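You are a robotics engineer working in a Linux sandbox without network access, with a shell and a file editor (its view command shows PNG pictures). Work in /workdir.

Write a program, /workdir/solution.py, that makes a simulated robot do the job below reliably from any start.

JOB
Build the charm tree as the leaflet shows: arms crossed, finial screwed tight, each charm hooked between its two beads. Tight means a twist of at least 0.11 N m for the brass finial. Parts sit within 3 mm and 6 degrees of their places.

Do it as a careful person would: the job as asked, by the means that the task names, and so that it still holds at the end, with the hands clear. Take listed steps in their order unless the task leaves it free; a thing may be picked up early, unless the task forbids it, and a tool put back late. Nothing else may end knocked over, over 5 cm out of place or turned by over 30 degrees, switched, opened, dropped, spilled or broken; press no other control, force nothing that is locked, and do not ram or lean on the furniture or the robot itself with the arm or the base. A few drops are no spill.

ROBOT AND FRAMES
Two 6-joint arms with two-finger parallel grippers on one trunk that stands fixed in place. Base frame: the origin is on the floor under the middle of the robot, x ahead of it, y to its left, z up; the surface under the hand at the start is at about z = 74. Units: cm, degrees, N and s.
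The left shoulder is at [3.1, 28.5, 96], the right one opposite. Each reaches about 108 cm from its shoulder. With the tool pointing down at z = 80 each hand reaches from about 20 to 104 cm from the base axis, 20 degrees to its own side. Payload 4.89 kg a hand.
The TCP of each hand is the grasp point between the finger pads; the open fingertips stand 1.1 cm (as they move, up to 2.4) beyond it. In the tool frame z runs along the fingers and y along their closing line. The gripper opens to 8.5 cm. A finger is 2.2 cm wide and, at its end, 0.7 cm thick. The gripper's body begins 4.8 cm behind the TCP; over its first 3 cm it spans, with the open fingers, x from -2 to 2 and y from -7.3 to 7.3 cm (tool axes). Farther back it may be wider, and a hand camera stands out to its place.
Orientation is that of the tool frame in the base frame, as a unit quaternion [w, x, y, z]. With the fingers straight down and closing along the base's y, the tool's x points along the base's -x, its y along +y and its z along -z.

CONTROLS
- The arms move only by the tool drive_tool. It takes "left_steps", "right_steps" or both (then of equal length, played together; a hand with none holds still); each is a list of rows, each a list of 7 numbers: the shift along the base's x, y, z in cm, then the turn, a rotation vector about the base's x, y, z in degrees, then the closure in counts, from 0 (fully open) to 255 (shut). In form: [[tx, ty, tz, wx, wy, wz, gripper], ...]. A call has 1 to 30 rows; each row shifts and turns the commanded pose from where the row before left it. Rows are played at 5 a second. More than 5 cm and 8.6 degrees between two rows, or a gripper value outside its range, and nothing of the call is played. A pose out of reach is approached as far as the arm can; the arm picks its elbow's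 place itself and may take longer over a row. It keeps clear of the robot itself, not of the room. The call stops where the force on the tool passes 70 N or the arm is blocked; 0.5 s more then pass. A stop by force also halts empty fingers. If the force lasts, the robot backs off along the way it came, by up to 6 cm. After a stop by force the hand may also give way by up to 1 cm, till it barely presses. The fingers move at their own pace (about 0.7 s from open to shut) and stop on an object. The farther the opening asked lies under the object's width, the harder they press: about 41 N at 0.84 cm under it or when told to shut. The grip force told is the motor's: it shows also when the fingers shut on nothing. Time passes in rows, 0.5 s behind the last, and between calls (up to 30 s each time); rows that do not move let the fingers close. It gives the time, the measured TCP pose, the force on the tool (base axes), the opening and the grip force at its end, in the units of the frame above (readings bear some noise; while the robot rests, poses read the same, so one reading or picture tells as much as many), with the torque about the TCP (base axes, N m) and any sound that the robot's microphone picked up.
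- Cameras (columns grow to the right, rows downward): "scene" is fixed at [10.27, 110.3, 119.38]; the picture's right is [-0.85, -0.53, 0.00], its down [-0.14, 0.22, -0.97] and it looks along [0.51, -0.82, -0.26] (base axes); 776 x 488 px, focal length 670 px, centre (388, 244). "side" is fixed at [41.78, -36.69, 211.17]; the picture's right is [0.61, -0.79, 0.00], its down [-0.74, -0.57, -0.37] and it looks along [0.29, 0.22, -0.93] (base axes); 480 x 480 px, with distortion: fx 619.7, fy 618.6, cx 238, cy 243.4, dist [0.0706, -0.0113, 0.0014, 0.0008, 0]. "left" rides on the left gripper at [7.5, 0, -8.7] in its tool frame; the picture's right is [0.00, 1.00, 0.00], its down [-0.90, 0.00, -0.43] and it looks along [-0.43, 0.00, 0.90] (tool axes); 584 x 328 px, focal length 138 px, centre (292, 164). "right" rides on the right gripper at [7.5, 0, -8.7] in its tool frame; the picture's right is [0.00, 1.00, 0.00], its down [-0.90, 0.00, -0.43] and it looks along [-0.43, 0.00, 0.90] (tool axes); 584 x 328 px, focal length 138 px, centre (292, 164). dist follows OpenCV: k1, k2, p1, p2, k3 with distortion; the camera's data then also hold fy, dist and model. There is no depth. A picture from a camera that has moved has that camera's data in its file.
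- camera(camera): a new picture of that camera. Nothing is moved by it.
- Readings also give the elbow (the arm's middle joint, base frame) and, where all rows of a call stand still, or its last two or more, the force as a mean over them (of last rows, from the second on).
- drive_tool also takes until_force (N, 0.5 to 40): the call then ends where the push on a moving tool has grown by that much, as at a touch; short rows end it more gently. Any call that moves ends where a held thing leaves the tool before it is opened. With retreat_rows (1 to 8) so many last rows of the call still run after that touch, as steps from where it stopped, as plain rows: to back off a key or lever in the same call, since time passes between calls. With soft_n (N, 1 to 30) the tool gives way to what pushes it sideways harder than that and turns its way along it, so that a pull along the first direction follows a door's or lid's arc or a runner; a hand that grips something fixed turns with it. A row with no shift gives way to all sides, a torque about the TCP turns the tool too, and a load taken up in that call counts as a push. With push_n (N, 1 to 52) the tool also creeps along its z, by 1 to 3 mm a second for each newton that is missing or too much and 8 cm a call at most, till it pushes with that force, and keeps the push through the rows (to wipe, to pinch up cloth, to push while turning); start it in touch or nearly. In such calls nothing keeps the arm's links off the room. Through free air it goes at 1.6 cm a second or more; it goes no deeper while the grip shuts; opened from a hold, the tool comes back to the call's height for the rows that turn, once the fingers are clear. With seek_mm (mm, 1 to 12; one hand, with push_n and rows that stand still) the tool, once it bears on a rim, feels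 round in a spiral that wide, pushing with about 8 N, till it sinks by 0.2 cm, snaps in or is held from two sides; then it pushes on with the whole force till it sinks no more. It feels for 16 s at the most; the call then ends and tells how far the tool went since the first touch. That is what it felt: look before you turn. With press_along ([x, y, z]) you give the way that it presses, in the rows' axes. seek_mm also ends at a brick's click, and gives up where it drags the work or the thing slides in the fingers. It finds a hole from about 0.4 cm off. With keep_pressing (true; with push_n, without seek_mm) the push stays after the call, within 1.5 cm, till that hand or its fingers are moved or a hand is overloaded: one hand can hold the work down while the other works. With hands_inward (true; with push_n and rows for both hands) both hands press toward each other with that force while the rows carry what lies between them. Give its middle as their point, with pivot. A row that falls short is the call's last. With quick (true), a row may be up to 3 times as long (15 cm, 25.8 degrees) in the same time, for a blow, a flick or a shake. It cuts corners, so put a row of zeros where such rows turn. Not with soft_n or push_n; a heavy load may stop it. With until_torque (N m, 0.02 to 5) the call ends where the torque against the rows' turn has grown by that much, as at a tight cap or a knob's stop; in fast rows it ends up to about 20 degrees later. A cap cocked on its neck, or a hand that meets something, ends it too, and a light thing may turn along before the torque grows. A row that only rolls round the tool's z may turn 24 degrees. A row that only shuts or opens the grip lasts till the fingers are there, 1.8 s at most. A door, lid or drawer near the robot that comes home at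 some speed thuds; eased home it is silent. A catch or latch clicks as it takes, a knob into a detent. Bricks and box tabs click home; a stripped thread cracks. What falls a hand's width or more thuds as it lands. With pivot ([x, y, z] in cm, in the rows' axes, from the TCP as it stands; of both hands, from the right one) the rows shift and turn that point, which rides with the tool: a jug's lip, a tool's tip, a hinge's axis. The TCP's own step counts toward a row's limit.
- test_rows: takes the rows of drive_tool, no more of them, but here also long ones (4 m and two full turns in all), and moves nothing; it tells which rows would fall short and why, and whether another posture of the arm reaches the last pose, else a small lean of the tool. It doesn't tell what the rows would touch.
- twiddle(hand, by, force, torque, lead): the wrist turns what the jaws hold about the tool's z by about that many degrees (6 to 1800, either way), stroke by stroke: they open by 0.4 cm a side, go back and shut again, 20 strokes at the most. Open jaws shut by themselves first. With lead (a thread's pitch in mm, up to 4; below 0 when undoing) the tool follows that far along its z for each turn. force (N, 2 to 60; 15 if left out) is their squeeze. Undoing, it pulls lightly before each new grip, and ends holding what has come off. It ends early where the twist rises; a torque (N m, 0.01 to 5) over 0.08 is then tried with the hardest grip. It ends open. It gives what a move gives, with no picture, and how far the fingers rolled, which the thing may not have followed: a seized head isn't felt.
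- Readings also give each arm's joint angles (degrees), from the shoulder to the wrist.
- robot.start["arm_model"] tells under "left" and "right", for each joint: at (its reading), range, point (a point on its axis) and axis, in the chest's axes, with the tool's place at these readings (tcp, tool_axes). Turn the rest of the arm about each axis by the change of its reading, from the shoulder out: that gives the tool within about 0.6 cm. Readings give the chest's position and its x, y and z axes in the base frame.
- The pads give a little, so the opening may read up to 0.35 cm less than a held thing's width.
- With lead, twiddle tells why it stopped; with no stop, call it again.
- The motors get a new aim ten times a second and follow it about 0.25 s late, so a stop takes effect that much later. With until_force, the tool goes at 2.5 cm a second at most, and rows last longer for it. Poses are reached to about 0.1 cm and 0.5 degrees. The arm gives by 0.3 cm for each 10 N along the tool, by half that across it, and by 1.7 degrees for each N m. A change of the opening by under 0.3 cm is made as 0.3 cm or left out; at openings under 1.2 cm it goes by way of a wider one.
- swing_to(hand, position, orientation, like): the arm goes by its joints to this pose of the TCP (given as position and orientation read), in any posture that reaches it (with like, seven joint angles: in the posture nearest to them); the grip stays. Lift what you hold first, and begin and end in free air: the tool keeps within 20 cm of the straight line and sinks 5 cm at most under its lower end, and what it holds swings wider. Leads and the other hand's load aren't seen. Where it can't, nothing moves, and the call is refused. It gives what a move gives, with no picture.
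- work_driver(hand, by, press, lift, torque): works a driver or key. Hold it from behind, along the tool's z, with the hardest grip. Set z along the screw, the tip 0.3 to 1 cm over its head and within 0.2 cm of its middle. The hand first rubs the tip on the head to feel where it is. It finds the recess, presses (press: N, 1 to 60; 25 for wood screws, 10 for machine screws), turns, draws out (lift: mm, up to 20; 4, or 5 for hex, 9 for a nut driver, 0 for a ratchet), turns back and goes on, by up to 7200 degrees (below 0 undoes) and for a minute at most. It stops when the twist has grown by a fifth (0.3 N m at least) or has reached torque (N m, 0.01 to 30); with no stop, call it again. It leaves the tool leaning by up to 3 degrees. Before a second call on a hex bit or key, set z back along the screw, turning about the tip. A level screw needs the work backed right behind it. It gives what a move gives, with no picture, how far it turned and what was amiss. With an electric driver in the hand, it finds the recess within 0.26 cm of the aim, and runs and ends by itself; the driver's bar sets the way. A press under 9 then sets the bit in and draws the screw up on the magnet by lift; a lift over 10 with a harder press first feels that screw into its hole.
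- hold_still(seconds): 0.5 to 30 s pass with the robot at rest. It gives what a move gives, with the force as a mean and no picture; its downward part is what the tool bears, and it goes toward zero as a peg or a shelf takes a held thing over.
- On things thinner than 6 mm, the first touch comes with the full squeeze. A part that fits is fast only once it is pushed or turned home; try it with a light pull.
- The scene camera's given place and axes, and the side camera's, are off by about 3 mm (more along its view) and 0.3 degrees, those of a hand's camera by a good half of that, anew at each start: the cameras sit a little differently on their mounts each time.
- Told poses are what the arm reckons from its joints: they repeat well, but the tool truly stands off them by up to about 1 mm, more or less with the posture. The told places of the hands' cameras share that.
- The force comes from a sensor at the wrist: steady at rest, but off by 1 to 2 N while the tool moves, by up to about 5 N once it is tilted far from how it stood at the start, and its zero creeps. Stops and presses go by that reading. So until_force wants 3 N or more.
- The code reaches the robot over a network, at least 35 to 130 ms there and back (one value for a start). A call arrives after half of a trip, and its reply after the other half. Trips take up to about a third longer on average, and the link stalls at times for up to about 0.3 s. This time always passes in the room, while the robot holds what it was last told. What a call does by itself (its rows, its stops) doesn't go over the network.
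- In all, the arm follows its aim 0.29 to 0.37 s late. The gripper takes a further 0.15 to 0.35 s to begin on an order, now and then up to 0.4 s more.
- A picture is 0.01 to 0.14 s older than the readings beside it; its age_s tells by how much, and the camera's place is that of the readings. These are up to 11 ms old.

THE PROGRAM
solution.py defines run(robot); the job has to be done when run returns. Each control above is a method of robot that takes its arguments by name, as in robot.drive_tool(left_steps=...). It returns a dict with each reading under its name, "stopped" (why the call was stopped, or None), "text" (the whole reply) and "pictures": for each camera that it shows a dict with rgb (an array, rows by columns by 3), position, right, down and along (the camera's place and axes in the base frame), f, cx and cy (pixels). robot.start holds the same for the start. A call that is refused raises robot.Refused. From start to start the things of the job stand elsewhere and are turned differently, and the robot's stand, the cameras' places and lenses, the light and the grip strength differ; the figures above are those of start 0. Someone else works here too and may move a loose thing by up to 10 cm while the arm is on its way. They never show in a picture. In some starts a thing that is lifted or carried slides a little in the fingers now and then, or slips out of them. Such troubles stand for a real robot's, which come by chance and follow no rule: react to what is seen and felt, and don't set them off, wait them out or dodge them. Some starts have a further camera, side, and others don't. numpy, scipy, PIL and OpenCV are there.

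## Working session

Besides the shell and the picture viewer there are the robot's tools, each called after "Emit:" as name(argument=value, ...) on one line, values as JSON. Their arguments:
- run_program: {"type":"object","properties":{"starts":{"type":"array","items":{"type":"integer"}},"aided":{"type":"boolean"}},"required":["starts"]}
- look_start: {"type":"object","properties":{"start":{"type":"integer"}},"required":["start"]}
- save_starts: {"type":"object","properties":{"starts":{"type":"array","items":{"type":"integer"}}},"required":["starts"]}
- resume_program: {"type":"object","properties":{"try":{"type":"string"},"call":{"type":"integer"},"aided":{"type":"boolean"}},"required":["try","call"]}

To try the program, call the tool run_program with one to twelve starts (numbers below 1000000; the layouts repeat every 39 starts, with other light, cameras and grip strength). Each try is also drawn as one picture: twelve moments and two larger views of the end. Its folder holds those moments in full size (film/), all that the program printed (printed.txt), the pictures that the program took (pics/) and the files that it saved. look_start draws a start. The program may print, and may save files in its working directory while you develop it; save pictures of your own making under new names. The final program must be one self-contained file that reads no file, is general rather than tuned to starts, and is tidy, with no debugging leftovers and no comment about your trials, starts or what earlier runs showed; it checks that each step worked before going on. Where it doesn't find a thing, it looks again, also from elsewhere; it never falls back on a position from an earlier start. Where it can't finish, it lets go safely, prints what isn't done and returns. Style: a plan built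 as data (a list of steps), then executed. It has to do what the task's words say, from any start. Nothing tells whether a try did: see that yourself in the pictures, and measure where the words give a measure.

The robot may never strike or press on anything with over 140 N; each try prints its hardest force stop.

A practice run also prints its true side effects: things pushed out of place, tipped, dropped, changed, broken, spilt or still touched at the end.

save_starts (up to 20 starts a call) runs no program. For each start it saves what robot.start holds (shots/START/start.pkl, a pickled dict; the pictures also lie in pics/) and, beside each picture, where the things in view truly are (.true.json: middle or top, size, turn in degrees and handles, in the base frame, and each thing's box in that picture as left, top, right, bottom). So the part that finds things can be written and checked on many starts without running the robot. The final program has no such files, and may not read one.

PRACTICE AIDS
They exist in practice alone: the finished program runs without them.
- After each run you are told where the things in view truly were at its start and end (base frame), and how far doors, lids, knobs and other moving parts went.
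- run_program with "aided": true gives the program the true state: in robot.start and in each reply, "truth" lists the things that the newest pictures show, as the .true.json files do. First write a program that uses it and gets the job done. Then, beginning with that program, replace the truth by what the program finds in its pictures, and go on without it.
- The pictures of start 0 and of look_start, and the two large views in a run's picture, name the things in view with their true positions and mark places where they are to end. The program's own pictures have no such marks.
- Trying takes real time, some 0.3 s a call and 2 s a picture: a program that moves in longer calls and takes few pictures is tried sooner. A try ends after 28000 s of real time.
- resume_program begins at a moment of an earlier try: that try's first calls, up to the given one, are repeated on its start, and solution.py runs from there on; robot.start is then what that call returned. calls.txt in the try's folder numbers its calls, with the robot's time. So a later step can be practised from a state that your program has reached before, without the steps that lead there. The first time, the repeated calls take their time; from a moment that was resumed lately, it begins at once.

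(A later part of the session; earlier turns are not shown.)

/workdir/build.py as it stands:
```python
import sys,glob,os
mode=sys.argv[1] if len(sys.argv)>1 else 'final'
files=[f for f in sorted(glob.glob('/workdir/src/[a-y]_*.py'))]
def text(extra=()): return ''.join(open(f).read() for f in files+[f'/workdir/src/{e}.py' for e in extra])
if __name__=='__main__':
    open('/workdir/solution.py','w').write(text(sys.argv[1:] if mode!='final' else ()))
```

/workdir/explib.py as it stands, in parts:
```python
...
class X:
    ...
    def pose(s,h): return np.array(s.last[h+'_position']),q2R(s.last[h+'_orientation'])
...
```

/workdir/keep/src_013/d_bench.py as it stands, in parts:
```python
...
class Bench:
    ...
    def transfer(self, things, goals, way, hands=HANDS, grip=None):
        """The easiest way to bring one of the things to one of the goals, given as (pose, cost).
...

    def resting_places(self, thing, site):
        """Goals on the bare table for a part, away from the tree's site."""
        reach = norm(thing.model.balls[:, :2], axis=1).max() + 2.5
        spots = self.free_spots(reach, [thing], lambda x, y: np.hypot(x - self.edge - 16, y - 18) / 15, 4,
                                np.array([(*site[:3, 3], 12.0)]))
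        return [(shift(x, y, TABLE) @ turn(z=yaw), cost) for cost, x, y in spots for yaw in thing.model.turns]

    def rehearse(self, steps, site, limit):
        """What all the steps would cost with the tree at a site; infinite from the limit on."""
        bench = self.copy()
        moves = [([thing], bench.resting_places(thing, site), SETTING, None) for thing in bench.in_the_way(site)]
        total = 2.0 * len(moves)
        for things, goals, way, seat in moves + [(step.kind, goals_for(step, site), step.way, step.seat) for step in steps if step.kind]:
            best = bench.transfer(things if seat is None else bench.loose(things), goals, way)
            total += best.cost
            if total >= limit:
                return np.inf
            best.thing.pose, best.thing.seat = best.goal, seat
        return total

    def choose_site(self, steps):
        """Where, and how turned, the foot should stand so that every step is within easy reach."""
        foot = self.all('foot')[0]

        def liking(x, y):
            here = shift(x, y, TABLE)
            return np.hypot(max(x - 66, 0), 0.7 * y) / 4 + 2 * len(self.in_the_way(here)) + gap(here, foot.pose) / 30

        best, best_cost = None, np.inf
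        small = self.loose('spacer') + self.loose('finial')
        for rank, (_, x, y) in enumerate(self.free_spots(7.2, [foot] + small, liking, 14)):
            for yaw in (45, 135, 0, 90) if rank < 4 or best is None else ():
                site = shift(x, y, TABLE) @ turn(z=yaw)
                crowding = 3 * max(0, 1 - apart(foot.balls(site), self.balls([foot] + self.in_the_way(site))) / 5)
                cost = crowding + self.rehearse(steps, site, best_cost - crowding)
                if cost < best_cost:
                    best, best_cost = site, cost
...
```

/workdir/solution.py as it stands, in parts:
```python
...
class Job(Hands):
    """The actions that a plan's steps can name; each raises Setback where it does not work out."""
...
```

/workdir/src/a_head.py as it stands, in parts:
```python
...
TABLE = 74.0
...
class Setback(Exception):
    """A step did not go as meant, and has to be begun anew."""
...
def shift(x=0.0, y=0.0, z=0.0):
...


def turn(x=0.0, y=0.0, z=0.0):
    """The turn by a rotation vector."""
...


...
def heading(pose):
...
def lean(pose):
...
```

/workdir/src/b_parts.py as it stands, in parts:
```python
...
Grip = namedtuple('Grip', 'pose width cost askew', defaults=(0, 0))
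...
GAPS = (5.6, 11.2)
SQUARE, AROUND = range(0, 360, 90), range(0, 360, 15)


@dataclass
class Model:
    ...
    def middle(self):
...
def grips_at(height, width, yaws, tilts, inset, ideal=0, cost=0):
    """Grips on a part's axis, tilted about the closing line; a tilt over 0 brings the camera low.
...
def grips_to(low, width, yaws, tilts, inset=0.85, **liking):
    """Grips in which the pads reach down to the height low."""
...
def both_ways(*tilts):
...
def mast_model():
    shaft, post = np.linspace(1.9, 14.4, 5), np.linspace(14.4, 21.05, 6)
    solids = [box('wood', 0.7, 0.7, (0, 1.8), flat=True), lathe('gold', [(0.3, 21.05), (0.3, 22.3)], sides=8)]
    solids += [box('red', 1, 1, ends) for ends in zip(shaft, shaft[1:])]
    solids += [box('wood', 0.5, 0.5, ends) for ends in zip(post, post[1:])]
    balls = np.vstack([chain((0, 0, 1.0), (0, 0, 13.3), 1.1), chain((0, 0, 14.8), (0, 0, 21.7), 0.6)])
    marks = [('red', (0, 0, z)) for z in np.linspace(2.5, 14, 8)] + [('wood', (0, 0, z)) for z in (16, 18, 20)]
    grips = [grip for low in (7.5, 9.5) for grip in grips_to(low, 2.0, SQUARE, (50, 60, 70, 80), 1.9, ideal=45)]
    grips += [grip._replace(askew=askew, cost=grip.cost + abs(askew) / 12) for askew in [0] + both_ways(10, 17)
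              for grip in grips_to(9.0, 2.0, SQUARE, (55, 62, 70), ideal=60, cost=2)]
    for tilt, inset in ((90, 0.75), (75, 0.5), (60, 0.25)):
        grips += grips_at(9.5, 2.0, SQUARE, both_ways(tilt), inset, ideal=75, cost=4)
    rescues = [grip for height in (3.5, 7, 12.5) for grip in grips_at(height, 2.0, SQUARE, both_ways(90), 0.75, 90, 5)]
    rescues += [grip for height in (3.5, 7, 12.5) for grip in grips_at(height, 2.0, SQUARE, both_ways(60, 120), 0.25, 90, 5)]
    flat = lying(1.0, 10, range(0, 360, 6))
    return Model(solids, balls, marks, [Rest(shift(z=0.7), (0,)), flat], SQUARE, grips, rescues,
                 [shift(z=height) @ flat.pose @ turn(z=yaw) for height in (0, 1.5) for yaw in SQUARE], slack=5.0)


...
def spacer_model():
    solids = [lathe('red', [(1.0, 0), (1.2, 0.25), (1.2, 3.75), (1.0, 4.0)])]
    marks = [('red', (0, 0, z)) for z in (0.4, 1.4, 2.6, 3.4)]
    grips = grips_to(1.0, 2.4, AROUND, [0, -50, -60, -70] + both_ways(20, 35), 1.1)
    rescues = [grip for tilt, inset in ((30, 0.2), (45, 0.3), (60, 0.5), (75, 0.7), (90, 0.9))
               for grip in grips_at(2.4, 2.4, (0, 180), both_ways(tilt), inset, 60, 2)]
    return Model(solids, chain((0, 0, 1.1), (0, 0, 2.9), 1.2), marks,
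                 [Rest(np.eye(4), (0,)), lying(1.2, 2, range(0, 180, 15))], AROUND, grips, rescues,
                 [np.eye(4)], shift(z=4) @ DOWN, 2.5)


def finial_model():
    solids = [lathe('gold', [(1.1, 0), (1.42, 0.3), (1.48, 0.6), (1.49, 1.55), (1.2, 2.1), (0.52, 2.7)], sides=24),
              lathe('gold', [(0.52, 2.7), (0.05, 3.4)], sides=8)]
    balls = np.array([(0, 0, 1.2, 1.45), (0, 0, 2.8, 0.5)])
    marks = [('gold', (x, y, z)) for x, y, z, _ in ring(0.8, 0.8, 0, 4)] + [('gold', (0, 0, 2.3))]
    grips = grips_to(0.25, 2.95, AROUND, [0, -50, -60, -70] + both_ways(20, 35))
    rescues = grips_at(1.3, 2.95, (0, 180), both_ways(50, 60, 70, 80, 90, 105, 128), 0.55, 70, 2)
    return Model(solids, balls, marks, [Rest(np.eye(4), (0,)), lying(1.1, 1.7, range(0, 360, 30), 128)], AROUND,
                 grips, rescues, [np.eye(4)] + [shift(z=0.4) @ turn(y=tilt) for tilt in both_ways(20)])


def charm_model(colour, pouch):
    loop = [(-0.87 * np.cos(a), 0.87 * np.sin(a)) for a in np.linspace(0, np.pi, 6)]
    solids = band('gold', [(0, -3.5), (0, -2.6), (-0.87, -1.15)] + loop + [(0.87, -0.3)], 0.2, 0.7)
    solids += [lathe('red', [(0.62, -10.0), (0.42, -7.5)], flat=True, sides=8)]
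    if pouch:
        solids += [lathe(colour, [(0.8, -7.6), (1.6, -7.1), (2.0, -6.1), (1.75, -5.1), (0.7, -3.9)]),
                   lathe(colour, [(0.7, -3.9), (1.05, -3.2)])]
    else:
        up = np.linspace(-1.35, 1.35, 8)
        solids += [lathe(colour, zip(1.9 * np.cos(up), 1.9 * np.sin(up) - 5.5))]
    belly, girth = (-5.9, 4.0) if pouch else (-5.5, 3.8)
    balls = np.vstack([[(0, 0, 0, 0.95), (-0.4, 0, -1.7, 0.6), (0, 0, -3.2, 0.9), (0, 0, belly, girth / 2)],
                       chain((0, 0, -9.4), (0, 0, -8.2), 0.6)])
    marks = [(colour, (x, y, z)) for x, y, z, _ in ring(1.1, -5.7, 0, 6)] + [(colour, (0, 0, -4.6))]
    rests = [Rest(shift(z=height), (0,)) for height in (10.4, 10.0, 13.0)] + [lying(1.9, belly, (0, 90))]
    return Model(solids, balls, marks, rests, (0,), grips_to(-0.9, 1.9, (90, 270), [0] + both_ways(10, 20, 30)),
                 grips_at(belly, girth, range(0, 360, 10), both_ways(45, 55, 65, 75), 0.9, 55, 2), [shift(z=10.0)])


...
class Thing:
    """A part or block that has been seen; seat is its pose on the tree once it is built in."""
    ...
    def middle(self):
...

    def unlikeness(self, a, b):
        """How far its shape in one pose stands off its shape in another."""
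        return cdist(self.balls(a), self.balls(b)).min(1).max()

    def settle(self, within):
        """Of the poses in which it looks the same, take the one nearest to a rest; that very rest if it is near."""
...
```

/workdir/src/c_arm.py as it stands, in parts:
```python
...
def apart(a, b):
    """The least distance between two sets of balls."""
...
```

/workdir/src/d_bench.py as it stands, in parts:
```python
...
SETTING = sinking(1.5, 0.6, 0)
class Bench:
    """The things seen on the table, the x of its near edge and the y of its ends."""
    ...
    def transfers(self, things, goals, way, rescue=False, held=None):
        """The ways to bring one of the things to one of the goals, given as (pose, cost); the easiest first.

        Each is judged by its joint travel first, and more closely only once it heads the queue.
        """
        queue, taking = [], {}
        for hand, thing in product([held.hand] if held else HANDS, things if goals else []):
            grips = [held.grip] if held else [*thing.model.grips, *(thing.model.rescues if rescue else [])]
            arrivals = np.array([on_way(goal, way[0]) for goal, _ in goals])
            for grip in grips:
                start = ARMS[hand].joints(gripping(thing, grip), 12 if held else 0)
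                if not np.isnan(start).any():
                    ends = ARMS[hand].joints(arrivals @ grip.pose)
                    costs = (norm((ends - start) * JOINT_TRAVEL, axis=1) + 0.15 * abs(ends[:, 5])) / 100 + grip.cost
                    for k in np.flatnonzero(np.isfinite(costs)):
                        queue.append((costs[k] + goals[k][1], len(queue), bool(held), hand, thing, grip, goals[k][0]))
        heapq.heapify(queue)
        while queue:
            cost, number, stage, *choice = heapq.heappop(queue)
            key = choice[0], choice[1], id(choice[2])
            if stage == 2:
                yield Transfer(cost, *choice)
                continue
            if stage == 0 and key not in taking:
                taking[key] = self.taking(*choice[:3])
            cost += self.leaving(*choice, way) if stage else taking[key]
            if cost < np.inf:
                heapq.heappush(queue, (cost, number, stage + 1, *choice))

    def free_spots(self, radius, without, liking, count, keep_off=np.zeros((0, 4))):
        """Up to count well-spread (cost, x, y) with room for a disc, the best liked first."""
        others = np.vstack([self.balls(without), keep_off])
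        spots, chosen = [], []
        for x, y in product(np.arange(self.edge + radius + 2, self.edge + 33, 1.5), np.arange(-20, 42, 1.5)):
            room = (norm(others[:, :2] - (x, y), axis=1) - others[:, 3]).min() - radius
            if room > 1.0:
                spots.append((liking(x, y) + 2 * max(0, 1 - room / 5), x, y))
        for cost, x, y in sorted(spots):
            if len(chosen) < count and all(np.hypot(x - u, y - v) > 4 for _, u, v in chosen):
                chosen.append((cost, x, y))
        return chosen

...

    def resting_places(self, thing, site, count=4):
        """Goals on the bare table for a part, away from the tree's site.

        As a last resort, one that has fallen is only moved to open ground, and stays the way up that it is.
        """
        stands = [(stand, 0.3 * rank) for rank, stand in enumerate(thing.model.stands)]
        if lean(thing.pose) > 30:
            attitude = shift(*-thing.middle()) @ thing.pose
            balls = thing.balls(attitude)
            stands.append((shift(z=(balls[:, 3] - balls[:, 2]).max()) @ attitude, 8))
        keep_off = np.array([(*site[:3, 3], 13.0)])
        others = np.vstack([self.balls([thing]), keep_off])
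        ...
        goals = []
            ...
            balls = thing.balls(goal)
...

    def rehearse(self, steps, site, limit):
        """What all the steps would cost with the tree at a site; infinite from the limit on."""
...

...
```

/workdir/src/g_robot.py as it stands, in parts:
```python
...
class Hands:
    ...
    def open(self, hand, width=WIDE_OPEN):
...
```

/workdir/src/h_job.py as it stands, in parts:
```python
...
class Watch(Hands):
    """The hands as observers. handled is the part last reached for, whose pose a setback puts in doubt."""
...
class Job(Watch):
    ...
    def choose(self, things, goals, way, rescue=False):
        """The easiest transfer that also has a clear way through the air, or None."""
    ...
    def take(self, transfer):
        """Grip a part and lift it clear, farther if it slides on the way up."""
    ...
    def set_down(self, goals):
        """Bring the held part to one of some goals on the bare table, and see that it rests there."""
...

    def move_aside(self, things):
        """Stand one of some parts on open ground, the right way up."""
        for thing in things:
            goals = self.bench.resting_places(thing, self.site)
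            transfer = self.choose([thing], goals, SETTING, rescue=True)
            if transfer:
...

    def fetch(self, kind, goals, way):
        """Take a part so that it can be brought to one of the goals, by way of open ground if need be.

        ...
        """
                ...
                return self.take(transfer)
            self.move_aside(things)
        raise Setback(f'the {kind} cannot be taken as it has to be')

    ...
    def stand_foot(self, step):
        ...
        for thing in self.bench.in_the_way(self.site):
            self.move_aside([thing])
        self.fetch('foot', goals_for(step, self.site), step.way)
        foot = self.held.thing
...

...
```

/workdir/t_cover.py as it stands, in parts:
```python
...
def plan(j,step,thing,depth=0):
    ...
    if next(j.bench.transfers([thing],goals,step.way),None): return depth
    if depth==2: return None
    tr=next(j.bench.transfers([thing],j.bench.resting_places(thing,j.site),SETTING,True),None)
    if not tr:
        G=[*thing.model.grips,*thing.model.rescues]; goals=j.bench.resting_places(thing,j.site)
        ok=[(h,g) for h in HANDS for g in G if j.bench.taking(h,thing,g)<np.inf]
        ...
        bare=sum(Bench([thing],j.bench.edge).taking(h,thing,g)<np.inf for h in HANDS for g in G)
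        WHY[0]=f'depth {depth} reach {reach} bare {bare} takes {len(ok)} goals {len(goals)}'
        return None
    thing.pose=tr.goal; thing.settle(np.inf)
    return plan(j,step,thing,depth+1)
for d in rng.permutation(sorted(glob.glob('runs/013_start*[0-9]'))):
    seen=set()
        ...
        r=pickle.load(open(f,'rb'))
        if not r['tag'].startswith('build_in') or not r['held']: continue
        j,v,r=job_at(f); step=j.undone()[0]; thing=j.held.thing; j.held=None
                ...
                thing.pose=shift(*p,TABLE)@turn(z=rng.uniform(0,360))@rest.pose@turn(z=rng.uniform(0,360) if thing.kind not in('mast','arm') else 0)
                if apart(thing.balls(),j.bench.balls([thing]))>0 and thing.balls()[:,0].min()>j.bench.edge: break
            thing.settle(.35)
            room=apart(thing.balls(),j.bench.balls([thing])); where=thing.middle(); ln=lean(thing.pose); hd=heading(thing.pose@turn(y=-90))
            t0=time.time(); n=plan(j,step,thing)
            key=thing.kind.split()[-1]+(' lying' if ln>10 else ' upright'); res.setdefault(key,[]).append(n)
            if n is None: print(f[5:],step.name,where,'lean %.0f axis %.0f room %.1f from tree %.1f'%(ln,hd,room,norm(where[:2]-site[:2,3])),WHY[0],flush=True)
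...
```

```bash
cd /workdir && python3 - <<'EOF'
def rep(a,b,n=1):
    global s
    assert s.count(a)>=1,a
    s=s.replace(a,b)
p='/workdir/src/b_parts.py'; s=open(p).read()
rep('''    rescues = [grip for height in (3.5, 7, 12.5) for grip in grips_at(height, 2.0, SQUARE, both_ways(90), 0.75, 90, 5)]
    rescues += [grip for height in (3.5, 7, 12.5) for grip in grips_at(height, 2.0, SQUARE, both_ways(60, 120), 0.25, 90, 5)]
''','''    rescues = [grip for height, (tilt, inset) in product((3.5, 6.5, 9.5, 12.5), FROM_THE_SIDE)
               for grip in grips_at(height, 2.0, SQUARE, both_ways(tilt, 180 - tilt), inset, 90, 5)]
''')
rep('''    for tilt, inset in ((90, 0.75), (75, 0.5), (60, 0.25)):
        grips += grips_at(9.5, 2.0, SQUARE, both_ways(tilt), inset, ideal=75, cost=4)
''','''    grips += [grip for tilt, inset in FROM_THE_SIDE for grip in grips_at(9.5, 2.0, SQUARE, both_ways(tilt), inset, 75, 4)]
''')
rep("SQUARE, AROUND = range(0, 360, 90), range(0, 360, 15)\n","SQUARE, AROUND = range(0, 360, 90), range(0, 360, 15)\nFROM_THE_SIDE = ((90, 0.75), (75, 0.5), (60, 0.3), (45, 0.1))     # tilts and insets that suit a part lying flat\n")
rep('''    rescues = [grip for tilt, inset in ((30, 0.2), (45, 0.3), (60, 0.5), (75, 0.7), (90, 0.9))
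               for grip in grips_at(2.4, 2.4, (0, 180), both_ways(tilt), inset, 60, 2)]
''','''    grips += [grip for tilt, inset in FROM_THE_SIDE for grip in grips_at(2.4, 2.4, (0, 180), both_ways(tilt), inset + 0.2, 60, 3)]
    rescues = [Grip(shift(z=2) @ turn(x=90) @ grip.pose, 4.0, 6) for grip in grips_at(0, 4.0, (0, 180), range(-180, 180, 15), 0.3)]
''')
rep("    rescues = grips_at(1.3, 2.95, (0, 180), both_ways(50, 60, 70, 80, 90, 105, 128), 0.55, 70, 2)\n",
"""    grips += grips_at(1.1, 2.95, (0, 180), both_ways(70, 80, 90, 100), 0.7, 80, 3)
    rescues = grips_at(1.1, 2.95, (0, 180), both_ways(115, 130, 145, 160, 175), 0.7, 130, 5)
""")
rep("grips, rescues, [np.eye(4)] + [shift(z=0.4) @ turn(y=tilt) for tilt in both_ways(20)])","grips, rescues, [np.eye(4)] + [shift(z=0.55) @ turn(y=tilt) for tilt in both_ways(30)])")
rep('''    return Model(solids, balls, marks, rests, (0,), grips_to(-0.9, 1.9, (90, 270), [0] + both_ways(10, 20, 30)),
                 grips_at(belly, girth, range(0, 360, 10), both_ways(45, 55, 65, 75), 0.9, 55, 2), [shift(z=10.0)])
''','''    return Model(solids, balls, marks, rests, (0,), grips_to(-0.9, 1.9, (90, 270), [0] + both_ways(10, 20, 30)),
                 stands=[shift(z=10.0)])
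''')
rep('''    def unlikeness(self, a, b):''','''    def rescues(self):
        """Grips for setting it right after a fall; a charm is then taken by its round body, from any side."""
        if not self.kind.endswith('charm'):
            return self.model.rescues
        *belly, radius = max(self.balls(), key=lambda ball: ball[3])
        level = inv(self.pose) @ shift(*belly) @ turn(z=heading(self.pose @ turn(y=90)))
        grips = grips_at(0, 2 * radius, AROUND, [0] + both_ways(15, 30, 45, 60, 72), 0.9, 30, 2)
        grips = [grip._replace(pose=level @ grip.pose) for grip in grips]
        return [grip._replace(cost=grip.cost + 2 * abs(grip.pose[2, 1])) for grip in grips if abs(grip.pose[2, 1]) < 0.55]

    def unlikeness(self, a, b):''')
open(p,'w').write(s)
p='/workdir/src/d_bench.py'; s=open(p).read()
rep("*(thing.model.rescues if rescue else [])]","*(thing.rescues() if rescue else [])]")
old=s[s.index("    def resting_places("):s.index("    def rehearse(")]
rep(old,'''    def resting_places(self, thing, site, onward=None):
        """Goals on the bare table for a part, away from the tree's site.

        With onward, as goals and a way, those are liked best from which it can go on there. As a last
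        resort, one that has fallen is only moved to open ground, and stays the way up that it is.
        """
        stands = [(stand, 0.3 * rank) for rank, stand in enumerate(thing.model.stands)]
        if lean(thing.pose) > 30:
            attitude = shift(*-thing.middle()) @ thing.pose
            balls = thing.balls(attitude)
            stands.append((shift(z=(balls[:, 3] - balls[:, 2]).max()) @ attitude, 8))
        keep_off = np.array([(*site[:3, 3], 13.0)])
        others = np.vstack([self.balls([thing]), keep_off])
        spots = self.free_spots(4, [thing], lambda x, y: np.hypot(x - 66, 0.6 * (y - site[1, 3])) / 10, 6, keep_off)
        goals = []
        for (cost, x, y), yaw in product(spots, range(0, 360, 30)):
            ground = shift(x, y, TABLE) @ turn(z=yaw)
            if onward:
                stood = Thing(thing.kind, ground @ stands[0][0])
                bench = Bench([stood] + [each for each in self.things if each is not thing], self.edge)
                cost += next((transfer.cost for transfer in bench.transfers([stood], *onward)), 15)
            for stand, penalty in stands:
                balls = thing.balls(ground @ stand)
                if apart(balls, others) > 1.5 and balls[:, 0].min() > self.edge + 2:
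                    goals.append((ground @ stand, cost + penalty))
        return goals

''')
rep("np.arange(-20, 42, 1.5)","np.arange(-42, 42, 1.5)")
open(p,'w').write(s)
p='/workdir/src/h_job.py'; s=open(p).read()
rep("def move_aside(self, things):","def move_aside(self, things, onward=None):")
rep("goals = self.bench.resting_places(thing, self.site)\n","goals = self.bench.resting_places(thing, self.site, onward)\n")
rep("            self.move_aside(things)\n","            self.move_aside(things, (goals, way))\n")
open(p,'w').write(s)
s=open('t_cover.py').read()
rep("    if depth==2: return None\n","    if depth==3: WHY[0]+=' loops'; return None\n")
rep("j.bench.resting_places(thing,j.site),SETTING","j.bench.resting_places(thing,j.site,(goals,step.way)),SETTING")
rep("*thing.model.rescues]","*thing.rescues()]")
rep("WHY[0]=f'depth","WHY[0]+=f' depth")
rep("    thing.pose=tr.goal; thing.settle(np.inf)\n","    thing.pose=tr.goal; thing.settle(np.inf); WHY[0]+=' ->%.0f,%.0f lean %.0f'%(*thing.middle()[:2],lean(thing.pose))\n")
rep("t0=time.time(); n=plan","WHY[0]=''; t0=time.time(); n=plan")
rep("key=thing.kind","WHY[0]+=' %.0fs'%(time.time()-t0); key=thing.kind")
rep("j.bench.balls([thing]))>0 and","j.bench.balls([thing]))>.5 and")
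rep("if not r['tag'].startswith('build_in') or not r['held']: continue","if not r['tag'].startswith('build_in') or not r['held'] or time.time()-T0>480: continue")
rep("res={};","T0=time.time(); res={};")
open('t_cover.py','w').write(s)
EOF
export OMP_NUM_THREADS=1; (timeout 560 python3 t_cover.py 1 > v/c1.txt 2>&1 &) ; timeout 560 python3 t_cover.py 2 > v/c2.txt 2>&1; sleep 15; cat v/c1.txt v/c2.txt | sed 's/.pkl//;s/013_start//' | sort -k2,3 | cut -c1-190
```

```text
5/v044 finial [79.4 15.  75.5] lean 128 axis -110 room 3.3 from tree 19.3  ->71,22 lean 128 ->71,22 lean 128 ->71,22 lean 128 loops 176s
11/v035 finial [85.7 32.5 75.5] lean 128 axis -41 room 15.3 from tree 41.4  ->75,16 lean 128 ->71,18 lean 128 ->71,18 lean 128 loops 201s
6/v035 finial [88.3 19.8 75.5] lean 128 axis -56 room 5.4 from tree 23.2  ->71,32 lean 128 ->71,32 lean 128 ->71,32 lean 128 loops 190s
8/v035 finial [89.7 27.5 75.5] lean 128 axis 60 room 6.3 from tree 27.9  ->71,33 lean 128 ->71,33 lean 128 ->71,33 lean 128 loops 179s
11/v072 first blue charm [ 74.2 -12.8  75.9] lean 90 axis -98 room 0.5 from tree 10.2  depth 0 reach 162 bare 116 takes 0 goals 144 4s
5/v061 first red charm [ 91.2 -10.8  75.9] lean 90 axis 130 room 3.1 from tree 25.4  depth 0 reach 95 bare 55 takes 2 goals 144 3s
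11/v042 first yellow charm [ 73.7 -13.3  75.9] lean 90 axis -146 room 1.2 from tree 10.2  depth 0 reach 135 bare 99 takes 0 goals 142 4s
8/v042 first yellow charm [86.3 -2.2 75.9] lean 90 axis -170 room 3.2 from tree 22.0  depth 0 reach 116 bare 59 takes 5 goals 144 4s
11/v020 lower arm [70.6  4.1 74.7] lean 0 axis 141 room 0.7 from tree 9.5  depth 0 reach 36 bare 36 takes 0 goals 24 1s
mast lying Counter({0: 5})
spacer lying Counter({0: 4})
charm lying Counter({None: 8, 1: 5, 2: 3})
finial lying Counter({None: 2, 0: 2})
6/v067 second green charm [80.3 10.2 75.9] lean 90 axis -24 room 2.0 from tree 12.7  depth 0 reach 110 bare 81 takes 0 goals 142 3s
6/v057 second red charm [76.8  1.4 75.9] lean 90 axis -140 room 2.4 from tree 11.5  depth 0 reach 148 bare 100 takes 0 goals 144 3s
6/v047 second yellow charm [73.4 -0.3 75.9] lean 90 axis -0 room 1.2 from tree 10.4  depth 0 reach 114 bare 88 takes 1 goals 142 4s
7/v047 second yellow charm [80.5 -0.4 75.9] lean 90 axis 115 room 3.3 from tree 17.6  depth 0 reach 148 bare 102 takes 14 goals 142 4s
8/v047 second yellow charm [82.5 -3.4 75.9] lean 90 axis 175 room 2.1 from tree 19.8  depth 0 reach 120 bare 70 takes 6 goals 142 4s
8/v030 upper arm [83.5 15.  74.7] lean 0 axis 168 room 0.6 from tree 16.4  depth 0 reach 14 bare 14 takes 0 goals 24 1s
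arm upright Counter({0: 7, None: 1})
charm upright Counter({0: 11, 1: 5})
```

```bash
cd /workdir && python3 - <<'EOF'
def rep(a,b,n=1):
    global s
    assert s.count(a)>=1,a
    s=s.replace(a,b)
p='/workdir/src/d_bench.py'; s=open(p).read()
old=s[s.index("    def resting_places("):s.index("    def rehearse(")]
rep(old,'''    def resting_places(self, thing, site):
        """Goals on the bare table for a part, to either side of the tree's site.

        As a last resort, one that has fallen is only moved to open ground, and stays the way up that it is.
        """
        stands = [(stand, 0.3 * rank) for rank, stand in enumerate(thing.model.stands)]
        if lean(thing.pose) > 30:
            attitude = shift(*-thing.middle()) @ thing.pose
            balls = thing.balls(attitude)
            stands.append((shift(z=(balls[:, 3] - balls[:, 2]).max()) @ attitude, 8))
        keep_off = np.array([(*site[:3, 3], 13.0)])
        others, goals = np.vstack([self.balls([thing]), keep_off]), []
        spots = [spot for side in (-22, 22) for spot in self.free_spots(
            4, [thing], lambda x, y: np.hypot(max(x - 68, 0), 0.5 * (y - side)) / 10, 4, keep_off)]
        for (cost, x, y), yaw, (stand, penalty) in product(set(spots), range(0, 360, 30), stands):
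            goal = shift(x, y, TABLE) @ turn(z=yaw) @ stand
            balls = thing.balls(goal)
            if apart(balls, others) > 1.5 and balls[:, 0].min() > self.edge + 2:
                goals.append((goal, cost + penalty))
        return goals

    def stopovers(self, thing, site, goals, way):
        """The few resting places that a part can be brought to, and taken from again to one of the goals."""
        good, tried = [], []
        for transfer in self.transfers([thing], self.resting_places(thing, site), SETTING, rescue=True):
            if len(good) == 6 or len(tried) == 60:
                break
            if not any(transfer.goal is goal for goal, _ in tried):
                tried.append((transfer.goal, 0))
                rested = Thing(thing.kind, transfer.goal)
                rested.settle(np.inf)
                bench = Bench([rested if each is thing else each for each in self.things], self.edge)
                good += [(transfer.goal, onward.cost) for onward in islice(bench.transfers([rested], goals, way), 1)]
        return good or tried[:6]

''')
rep("np.arange(-42, 42, 1.5)","np.arange(-48, 48, 1.5)")
open(p,'w').write(s)
p='/workdir/src/h_job.py'; s=open(p).read()
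old=s[s.index("    def move_aside("):s.index("    def fetch(")]
rep(old,'''    def move(self, thing, goals):
        """Move a part to one of some goals on the bare table; gives whether there is a way to."""
        transfer = self.choose([thing], goals, SETTING, rescue=True)
        if transfer:
            self.take(transfer)
            self.set_down(goals)
        return transfer is not None

''')
rep("            self.move_aside(things, (goals, way))\n        raise Setback(f'the {kind} cannot be taken as it has to be')",
"""            if not any(self.move(thing, self.bench.stopovers(thing, self.site, goals, way)) for thing in things):
                break
        raise Setback(f'no {kind} is seen that can be brought to its place')""")
rep("            self.move_aside([thing])\n","            if not self.move(thing, self.bench.resting_places(thing, self.site)):\n                raise Setback(f'the {thing.kind} is in the way')\n")
open(p,'w').write(s)
s=open('t_cover.py').read()
rep("j.bench.resting_places(thing,j.site,(goals,step.way)),SETTING","j.bench.stopovers(thing,j.site,goals,step.way),SETTING")
rep("res.setdefault(key,[]).append(n)","res.setdefault(key,[]).append(n); res.setdefault('time',[]).append(int(time.time()-t0)//5*5)")
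open('t_cover.py','w').write(s)
EOF
export OMP_NUM_THREADS=1; (timeout 560 python3 t_cover.py 1 > v/c1.txt 2>&1 &) ; timeout 560 python3 t_cover.py 2 > v/c2.txt 2>&1; sleep 15; cat v/c1.txt v/c2.txt | sed 's/.pkl//;s/013_start//' | sort -k2,3 | cut -c1-190
```

```text
time Counter({0: 129, 10: 1})
time Counter({0: 137, 5: 1})
14/v035 finial [84.3 15.6 75.5] lean 128 axis 2 room 2.8 from tree 11.4  depth 0 reach 19 bare 10 takes 0 goals 384 0s
3/v035 finial [87.   3.5 75.5] lean 128 axis 17 room 6.7 from tree 15.3  depth 0 reach 20 bare 10 takes 0 goals 384 0s
11/v072 first blue charm [ 74.2 -12.8  75.9] lean 90 axis -98 room 0.5 from tree 10.2  depth 0 reach 162 bare 116 takes 0 goals 180 1s
12/v080 first blue charm [75.2 -3.7 75.9] lean 90 axis -152 room 1.0 from tree 10.6  depth 0 reach 141 bare 98 takes 0 goals 180 1s
2/v080 first blue charm [ 67.7 -12.3  75.9] lean 90 axis 1 room 0.6 from tree 10.3  depth 0 reach 136 bare 106 takes 0 goals 180 1s
3/v072 first blue charm [81.2 -5.  75.9] lean 90 axis -82 room 0.8 from tree 10.0  depth 0 reach 142 bare 105 takes 0 goals 180 1s
11/v062 first green charm [ 76.3 -13.6  75.9] lean 90 axis -173 room 1.9 from tree 12.2  depth 0 reach 126 bare 80 takes 0 goals 180 1s
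12/v070 first green charm [75.4 -4.8 75.9] lean 90 axis 179 room 1.0 from tree 11.5  depth 0 reach 122 bare 81 takes 0 goals 180 1s
2/v070 first green charm [ 71.3 -12.6  75.9] lean 90 axis 6 room 0.5 from tree 11.0  depth 0 reach 125 bare 99 takes 0 goals 180 1s
12/v060 first red charm [76.8 -0.8 75.9] lean 90 axis 63 room 1.1 from tree 10.1  depth 0 reach 155 bare 112 takes 0 goals 180 1s
14/v053 first red charm [83.4  4.4 75.9] lean 90 axis -5 room 5.2 from tree 15.5  depth 0 reach 101 bare 72 takes 0 goals 177 1s
11/v042 first yellow charm [ 73.7 -13.3  75.9] lean 90 axis -146 room 1.2 from tree 10.2  depth 0 reach 135 bare 99 takes 0 goals 180 1s
6/v042 first yellow charm [77.1  4.3 75.9] lean 90 axis -121 room 1.0 from tree 10.0  depth 0 reach 154 bare 107 takes 0 goals 180 1s
11/v020 lower arm [70.6  4.1 74.7] lean 0 axis 141 room 0.7 from tree 9.5  depth 0 reach 36 bare 36 takes 0 goals 18 0s
11/v020 lower arm [71.1 34.  74.7] lean 0 axis -90 room 0.7 from tree 39.1  depth 0 reach 24 bare 24 takes 0 goals 18 0s
mast lying Counter({0: 10, 1: 1, None: 1})
mast lying Counter({0: 9, 1: 3})
spacer lying Counter({0: 8, None: 2, 1: 1})
spacer lying Counter({0: 9, 1: 1, None: 1})
charm lying Counter({1: 18, None: 12, 2: 11})
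charm lying Counter({1: 20, None: 11, 2: 6})
finial lying Counter({1: 6, 0: 3, None: 2})
finial lying Counter({1: 8, 0: 3})
3/v015 mast [95.6 15.7 75. ] lean 90 axis 77 room 2.9 from tree 28.3  depth 0 reach 93 bare 2 takes 0 goals 174 1s
14/v078 second blue charm [83.1 10.3 75.9] lean 90 axis -147 room 2.3 from tree 11.7  depth 0 reach 134 bare 81 takes 2 goals 177 1s
3/v077 second blue charm [82.3  0.8 75.9] lean 90 axis -72 room 1.1 from tree 10.1  depth 0 reach 135 bare 97 takes 0 goals 180 1s
3/v067 second green charm [83.4 -6.9 75.9] lean 90 axis -50 room 1.4 from tree 12.5  depth 0 reach 128 bare 92 takes 0 goals 180 1s
6/v067 second green charm [80.3 10.2 75.9] lean 90 axis -24 room 2.0 from tree 12.7  depth 0 reach 110 bare 81 takes 0 goals 180 1s
12/v065 second red charm [80.6 -3.1 75.9] lean 90 axis 54 room 0.8 from tree 14.4  depth 0 reach 130 bare 95 takes 0 goals 180 1s
3/v057 second red charm [ 83.3 -11.5  75.9] lean 90 axis -177 room 1.4 from tree 15.6  depth 0 reach 109 bare 64 takes 0 goals 180 1s
6/v057 second red charm [76.8  1.4 75.9] lean 90 axis -140 room 2.4 from tree 11.5  depth 0 reach 148 bare 100 takes 0 goals 180 1s
6/v057 second red charm [84.3  3.2 75.9] lean 90 axis -173 room 0.9 from tree 17.2  depth 0 reach 117 bare 68 takes 0 goals 180 1s
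10/v097 second yellow charm [92.1 -9.4 75.9] lean 90 axis -5 room 3.7 from tree 15.2  depth 0 reach 63 bare 38 takes 0 goals 174 0s
13/v047 second yellow charm [ 79.5 -20.6  75.9] lean 90 axis -164 room 1.1 from tree 16.8  depth 0 reach 86 bare 58 takes 0 goals 182 1s
2/v055 second yellow charm [ 74.7 -13.   75.9] lean 90 axis 178 room 0.7 from tree 12.8  depth 0 reach 125 bare 87 takes 0 goals 180 1s
3/v047 second yellow charm [82.  -9.  75.9] lean 90 axis 72 room 1.4 from tree 12.9  depth 0 reach 116 bare 84 takes 0 goals 180 1s
6/v025 spacer [103.9  39.7  75.2] lean 90 axis -15 room 12.0 from tree 47.6  depth 0 reach 0 bare 0 takes 0 goals 192 0s
14/v025 spacer [92.   9.9 75.2] lean 90 axis 47 room 11.2 from tree 20.0  depth 0 reach 21 bare 6 takes 0 goals 192 1s
13/v025 spacer [95.9  3.8 75.2] lean 90 axis -22 room 6.7 from tree 24.6  depth 0 reach 8 bare 5 takes 0 goals 192 0s
2/v038 upper arm [69.7  7.7 74.7] lean 0 axis -41 room 0.6 from tree 9.8  depth 0 reach 36 bare 36 takes 0 goals 18 0s
8/v030 upper arm [83.5 15.  74.7] lean 0 axis 168 room 0.6 from tree 16.4  depth 0 reach 14 bare 14 takes 0 goals 20 0s
arm upright Counter({0: 19, None: 3})
arm upright Counter({0: 21, None: 1})
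charm upright Counter({0: 21, 1: 16})
charm upright Counter({0: 29, 1: 12})
```

```bash
cd /workdir
python3 build.py z_rec && python3 -c "import ast;ast.parse(open('solution.py').read())" && python3 -m pyflakes solution.py 2>/dev/null | head
```

```text
(no output)
```

Emit:
run_program(starts=[1,10,9,17], aided=true)

```text
start 1: the program ran to its end; ended at 852 s after 322 calls; force stops 0; side effects: none; picture: runs/015_start1/film.png
truly, at the start (base frame, cm): round black foot middle [88.4, -7.8, 75.8], turned 42.0 degrees; red mast middle [107.4, 11.3, 85.8], turned -97.0 degrees; beaded arm middle [69.7, 17.1, 74.7], turned -83.0 degrees; beaded arm middle [84.0, 19.4, 74.7], turned -99.0 degrees; red spacer middle [93.5, 12.9, 76.0], turned -145.0 degrees; yellow pouch charm middle [89.0, -26.5, 79.9], turned -100.0 degrees; yellow pouch charm middle [80.8, -33.2, 79.9], turned -100.0 degrees; red ball charm middle [75.2, -24.1, 79.9], turned -100.0 degrees; red ball charm middle [95.9, -27.6, 79.9], turned -100.0 degrees; green pouch charm middle [87.7, -34.3, 79.9], turned -100.0 degrees; green pouch charm middle [82.1, -25.3, 79.9], turned -100.0 degrees; blue ball charm middle [73.9, -32.0, 79.9], turned -100.0 degrees; blue ball charm middle [94.6, -35.5, 79.9], turned -100.0 degrees; brass finial middle [96.2, 19.1, 75.7], turned 74.0 degrees
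truly, at the end (base frame, cm): round black foot middle [73.0, -7.5, 75.8], turned 45.0 degrees; red mast middle [73.0, -7.5, 86.8], turned -135.0 degrees; beaded arm middle [73.0, -7.5, 96.2], turned -136.0 degrees; beaded arm middle [73.1, -7.5, 90.8], turned -45.0 degrees; red spacer middle [73.0, -7.5, 93.5], turned -174.0 degrees; yellow pouch charm middle [69.1, -3.4, 85.9], turned -136.0 degrees; yellow pouch charm middle [76.9, -11.6, 85.9], turned -135.0 degrees; red ball charm middle [65.0, 0.4, 85.9], turned -135.0 degrees; red ball charm middle [81.1, -15.4, 85.9], turned 45.0 degrees; green pouch charm middle [77.0, -3.4, 91.3], turned 135.0 degrees; green pouch charm middle [69.1, -11.4, 91.3], turned 134.0 degrees; blue ball charm middle [65.0, -15.1, 91.3], turned 134.0 degrees; blue ball charm middle [81.0, 0.3, 91.3], turned -46.0 degrees; brass finial middle [73.0, -7.5, 98.6], turned 8.0 degrees
The charm tree is built.

start 10: the program ran to its end; ended at 878 s after 329 calls; force stops 0; side effects: none; picture: runs/015_start10/film.png
truly, at the start (base frame, cm): round black foot middle [86.2, -1.9, 75.8], turned 123.0 degrees; red mast middle [103.6, 7.3, 85.8], turned -87.0 degrees; beaded arm middle [75.8, 24.1, 74.7], turned -86.0 degrees; beaded arm middle [81.9, 26.4, 74.7], turned -93.0 degrees; red spacer middle [95.7, 35.7, 76.0], turned 35.0 degrees; yellow pouch charm middle [90.1, -22.9, 79.9], turned -73.0 degrees; yellow pouch charm middle [85.7, -32.6, 79.9], turned -73.0 degrees; red ball charm middle [76.7, -27.0, 79.9], turned -73.0 degrees; red ball charm middle [96.8, -20.9, 79.9], turned -73.0 degrees; green pouch charm middle [92.4, -30.6, 79.9], turned -73.0 degrees; green pouch charm middle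 [83.4, -25.0, 79.9], turned -73.0 degrees; blue ball charm middle [79.0, -34.7, 79.9], turned -73.0 degrees; blue ball charm middle [99.1, -28.5, 79.9], turned -73.0 degrees; brass finial middle [96.2, 24.3, 75.7], turned -72.0 degrees; charm block middle [87.9, -27.8, 75.5], turned -73.0 degrees
truly, at the end (base frame, cm): round black foot middle [77.9, -1.5, 75.8], turned 135.0 degrees; red mast middle [77.9, -1.5, 86.8], turned -135.0 degrees; beaded arm middle [77.9, -1.5, 96.2], turned -135.0 degrees; beaded arm middle [77.9, -1.6, 90.8], turned -45.0 degrees; red spacer middle [77.8, -1.5, 93.5], turned 6.0 degrees; yellow pouch charm middle [73.9, 2.5, 85.9], turned -135.0 degrees; yellow pouch charm middle [81.9, -5.6, 85.9], turned 45.0 degrees; red ball charm middle [69.8, 6.2, 85.9], turned -135.0 degrees; red ball charm middle [85.7, -9.6, 85.9], turned -135.0 degrees; green pouch charm middle [81.9, 2.3, 91.3], turned -45.0 degrees; green pouch charm middle [73.8, -5.5, 91.3], turned 135.0 degrees; blue ball charm middle [70.0, -9.5, 91.3], turned 135.0 degrees; blue ball charm middle [85.8, 6.2, 91.3], turned -45.0 degrees; brass finial middle [77.9, -1.5, 98.6], turned -135.0 degrees
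The charm tree is built.

start 9: the program ran to its end; ended at 932 s after 337 calls; force stops 0; side effects: none; picture: runs/015_start9/film.png
truly, at the start (base frame, cm): round black foot middle [90.9, 10.8, 75.8], turned -7.0 degrees; red mast middle [93.3, 29.4, 85.8], turned -119.0 degrees; beaded arm middle [74.5, 32.1, 74.7], turned -92.0 degrees; beaded arm middle [83.2, 37.2, 74.7], turned -84.0 degrees; red spacer middle [73.6, 8.5, 76.0], turned -49.0 degrees; yellow pouch charm middle [84.0, -6.9, 79.9], turned -97.0 degrees; yellow pouch charm middle [76.0, -13.9, 79.9], turned -97.0 degrees; red ball charm middle [70.1, -5.1, 79.9], turned -97.0 degrees; red ball charm middle [90.9, -7.8, 79.9], turned -97.0 degrees; green pouch charm middle [82.9, -14.8, 79.9], turned -97.0 degrees; green pouch charm middle [77.0, -6.0, 79.9], turned -97.0 degrees; blue ball charm middle [69.1, -13.0, 79.9], turned -97.0 degrees; blue ball charm middle [89.9, -15.7, 79.9], turned -97.0 degrees; brass finial middle [104.4, 45.0, 75.7], turned -107.0 degrees; mast block middle [93.3, 29.4, 75.3], turned -119.0 degrees; charm block middle [80.0, -10.4, 75.5], turned -97.0 degrees
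truly, at the end (base frame, cm): round black foot middle [72.9, 7.5, 75.8], turned -90.0 degrees; red mast middle [72.9, 7.5, 86.8], turned -180.0 degrees; beaded arm middle [72.9, 7.5, 96.2], turned 180.0 degrees; beaded arm middle [72.9, 7.5, 90.8], turned -90.0 degrees; red spacer middle [72.8, 7.6, 93.5], turned -49.0 degrees; yellow pouch charm middle [72.9, 1.9, 85.9], turned 0.0 degrees; yellow pouch charm middle [72.7, 13.3, 85.9], turned 180.0 degrees; red ball charm middle [72.8, 19.0, 85.9], turned 179.0 degrees; red ball charm middle [72.9, -3.8, 85.9], turned 179.0 degrees; green pouch charm middle [78.4, 7.6, 91.3], turned 89.0 degrees; green pouch charm middle [67.3, 7.7, 91.3], turned 89.0 degrees; blue ball charm middle [61.7, 7.8, 91.3], turned 89.0 degrees; blue ball charm middle [83.9, 7.2, 91.3], turned -91.0 degrees; brass finial middle [72.9, 7.5, 98.6], turned 77.0 degrees
The charm tree is built.

start 17: the program ran to its end; ended at 856 s after 317 calls; force stops 0; side effects: none; picture: runs/015_start17/film.png
truly, at the start (base frame, cm): round black foot middle [74.2, -1.5, 75.8], turned 145.0 degrees; red mast middle [100.2, 24.8, 85.8], turned -71.0 degrees; beaded arm middle [68.3, 26.1, 74.7], turned -95.0 degrees; beaded arm middle [76.8, 24.7, 74.7], turned -98.0 degrees; red spacer middle [88.3, 29.4, 76.0], turned 50.0 degrees; yellow pouch charm middle [81.6, -19.7, 79.9], turned -97.0 degrees; yellow pouch charm middle [73.7, -26.9, 79.9], turned -97.0 degrees; red ball charm middle [67.7, -18.1, 79.9], turned -97.0 degrees; red ball charm middle [88.5, -20.5, 79.9], turned -97.0 degrees; green pouch charm middle [80.7, -27.7, 79.9], turned -97.0 degrees; green pouch charm middle [74.6, -18.9, 79.9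], turned -97.0 degrees; blue ball charm middle [66.8, -26.1, 79.9], turned -97.0 degrees; blue ball charm middle [87.6, -28.5, 79.9], turned -97.0 degrees; brass finial middle [86.9, 21.7, 75.7], turned -74.0 degrees; charm block middle [77.6, -23.3, 75.5], turned -97.0 degrees
truly, at the end (base frame, cm): round black foot middle [68.0, 0.2, 75.8], turned 135.0 degrees; red mast middle [68.0, 0.2, 86.8], turned -136.0 degrees; beaded arm middle [68.0, 0.1, 96.2], turned -46.0 degrees; beaded arm middle [68.0, 0.2, 90.8], turned -136.0 degrees; red spacer middle [68.0, 0.2, 93.5], turned 21.0 degrees; yellow pouch charm middle [72.1, 4.0, 85.9], turned -46.0 degrees; yellow pouch charm middle [63.8, -3.7, 85.9], turned 135.0 degrees; red ball charm middle [76.2, 8.0, 85.9], turned 134.0 degrees; red ball charm middle [59.8, -7.6, 85.9], turned 135.0 degrees; green pouch charm middle [71.8, -3.6, 91.3], turned 44.0 degrees; green pouch charm middle [64.2, 4.3, 91.3], turned 44.0 degrees; blue ball charm middle [60.3, 8.4, 91.3], turned 43.0 degrees; blue ball charm middle [75.9, -7.9, 91.3], turned 44.0 degrees; brass finial middle [68.0, 0.2, 98.6], turned -127.0 degrees
The charm tree is built.
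```

```bash
cd /workdir && ls && ls src keep runs | head -100 && wc -l src/*.py && mkdir -p keep/src_015 && cp src/*.py keep/src_015/ && cp solution.py keep/solution_015_zrec.py
```

```text
body.py
build.py
dev.py
edges.json
explib.py
keep
lib.py
pics
runs
shots
show.py
solution.py
src
start0
study.py
t1.py
t2.py
t_any.py
t_bias.py
t_cal.py
t_close.py
t_cover.py
t_find.py
t_fing.py
t_gauge.py
t_moves.py
t_ov.py
t_prof.py
t_prof2.py
t_replay.py
t_scores.py
t_seek.py
t_show.py
t_site.py
t_state.py
t_truth.py
t_zoom.py
tools.py
v
keep:
1
solution_013.py
src_013

runs:
003_start0
004_start16
005_start16
006_start16
007_start16
008_start16
009_start16
010_start0
010_start1
010_start10
010_start13
010_start14
010_start21
010_start24
010_start28
010_start38
010_start4
010_start6
010_start9
011_start0
012_start1
012_start24
012_start4
012_start9
013_start1
013_start10
013_start11
013_start12
013_start13
013_start14
013_start2
013_start3
013_start5
013_start6
013_start7
013_start8
014_start12
014_start13
014_start16
014_start2
014_start6
014_start7
015_start1
015_start10
015_start17
015_start9

src:
a_head.py
b_parts.py
c_arm.py
d_bench.py
e_view.py
f_find.py
g_robot.py
h_job.py
y_plan.py
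z_drop.py
z_rec.py
z_survey.py
    90 src/a_head.py
   241 src/b_parts.py
   189 src/c_arm.py
   226 src/d_bench.py
   258 src/e_view.py
   218 src/f_find.py
   130 src/g_robot.py
   442 src/h_job.py
    46 src/y_plan.py
    63 src/z_drop.py
    79 src/z_rec.py
     6 src/z_survey.py
  1988 total
```

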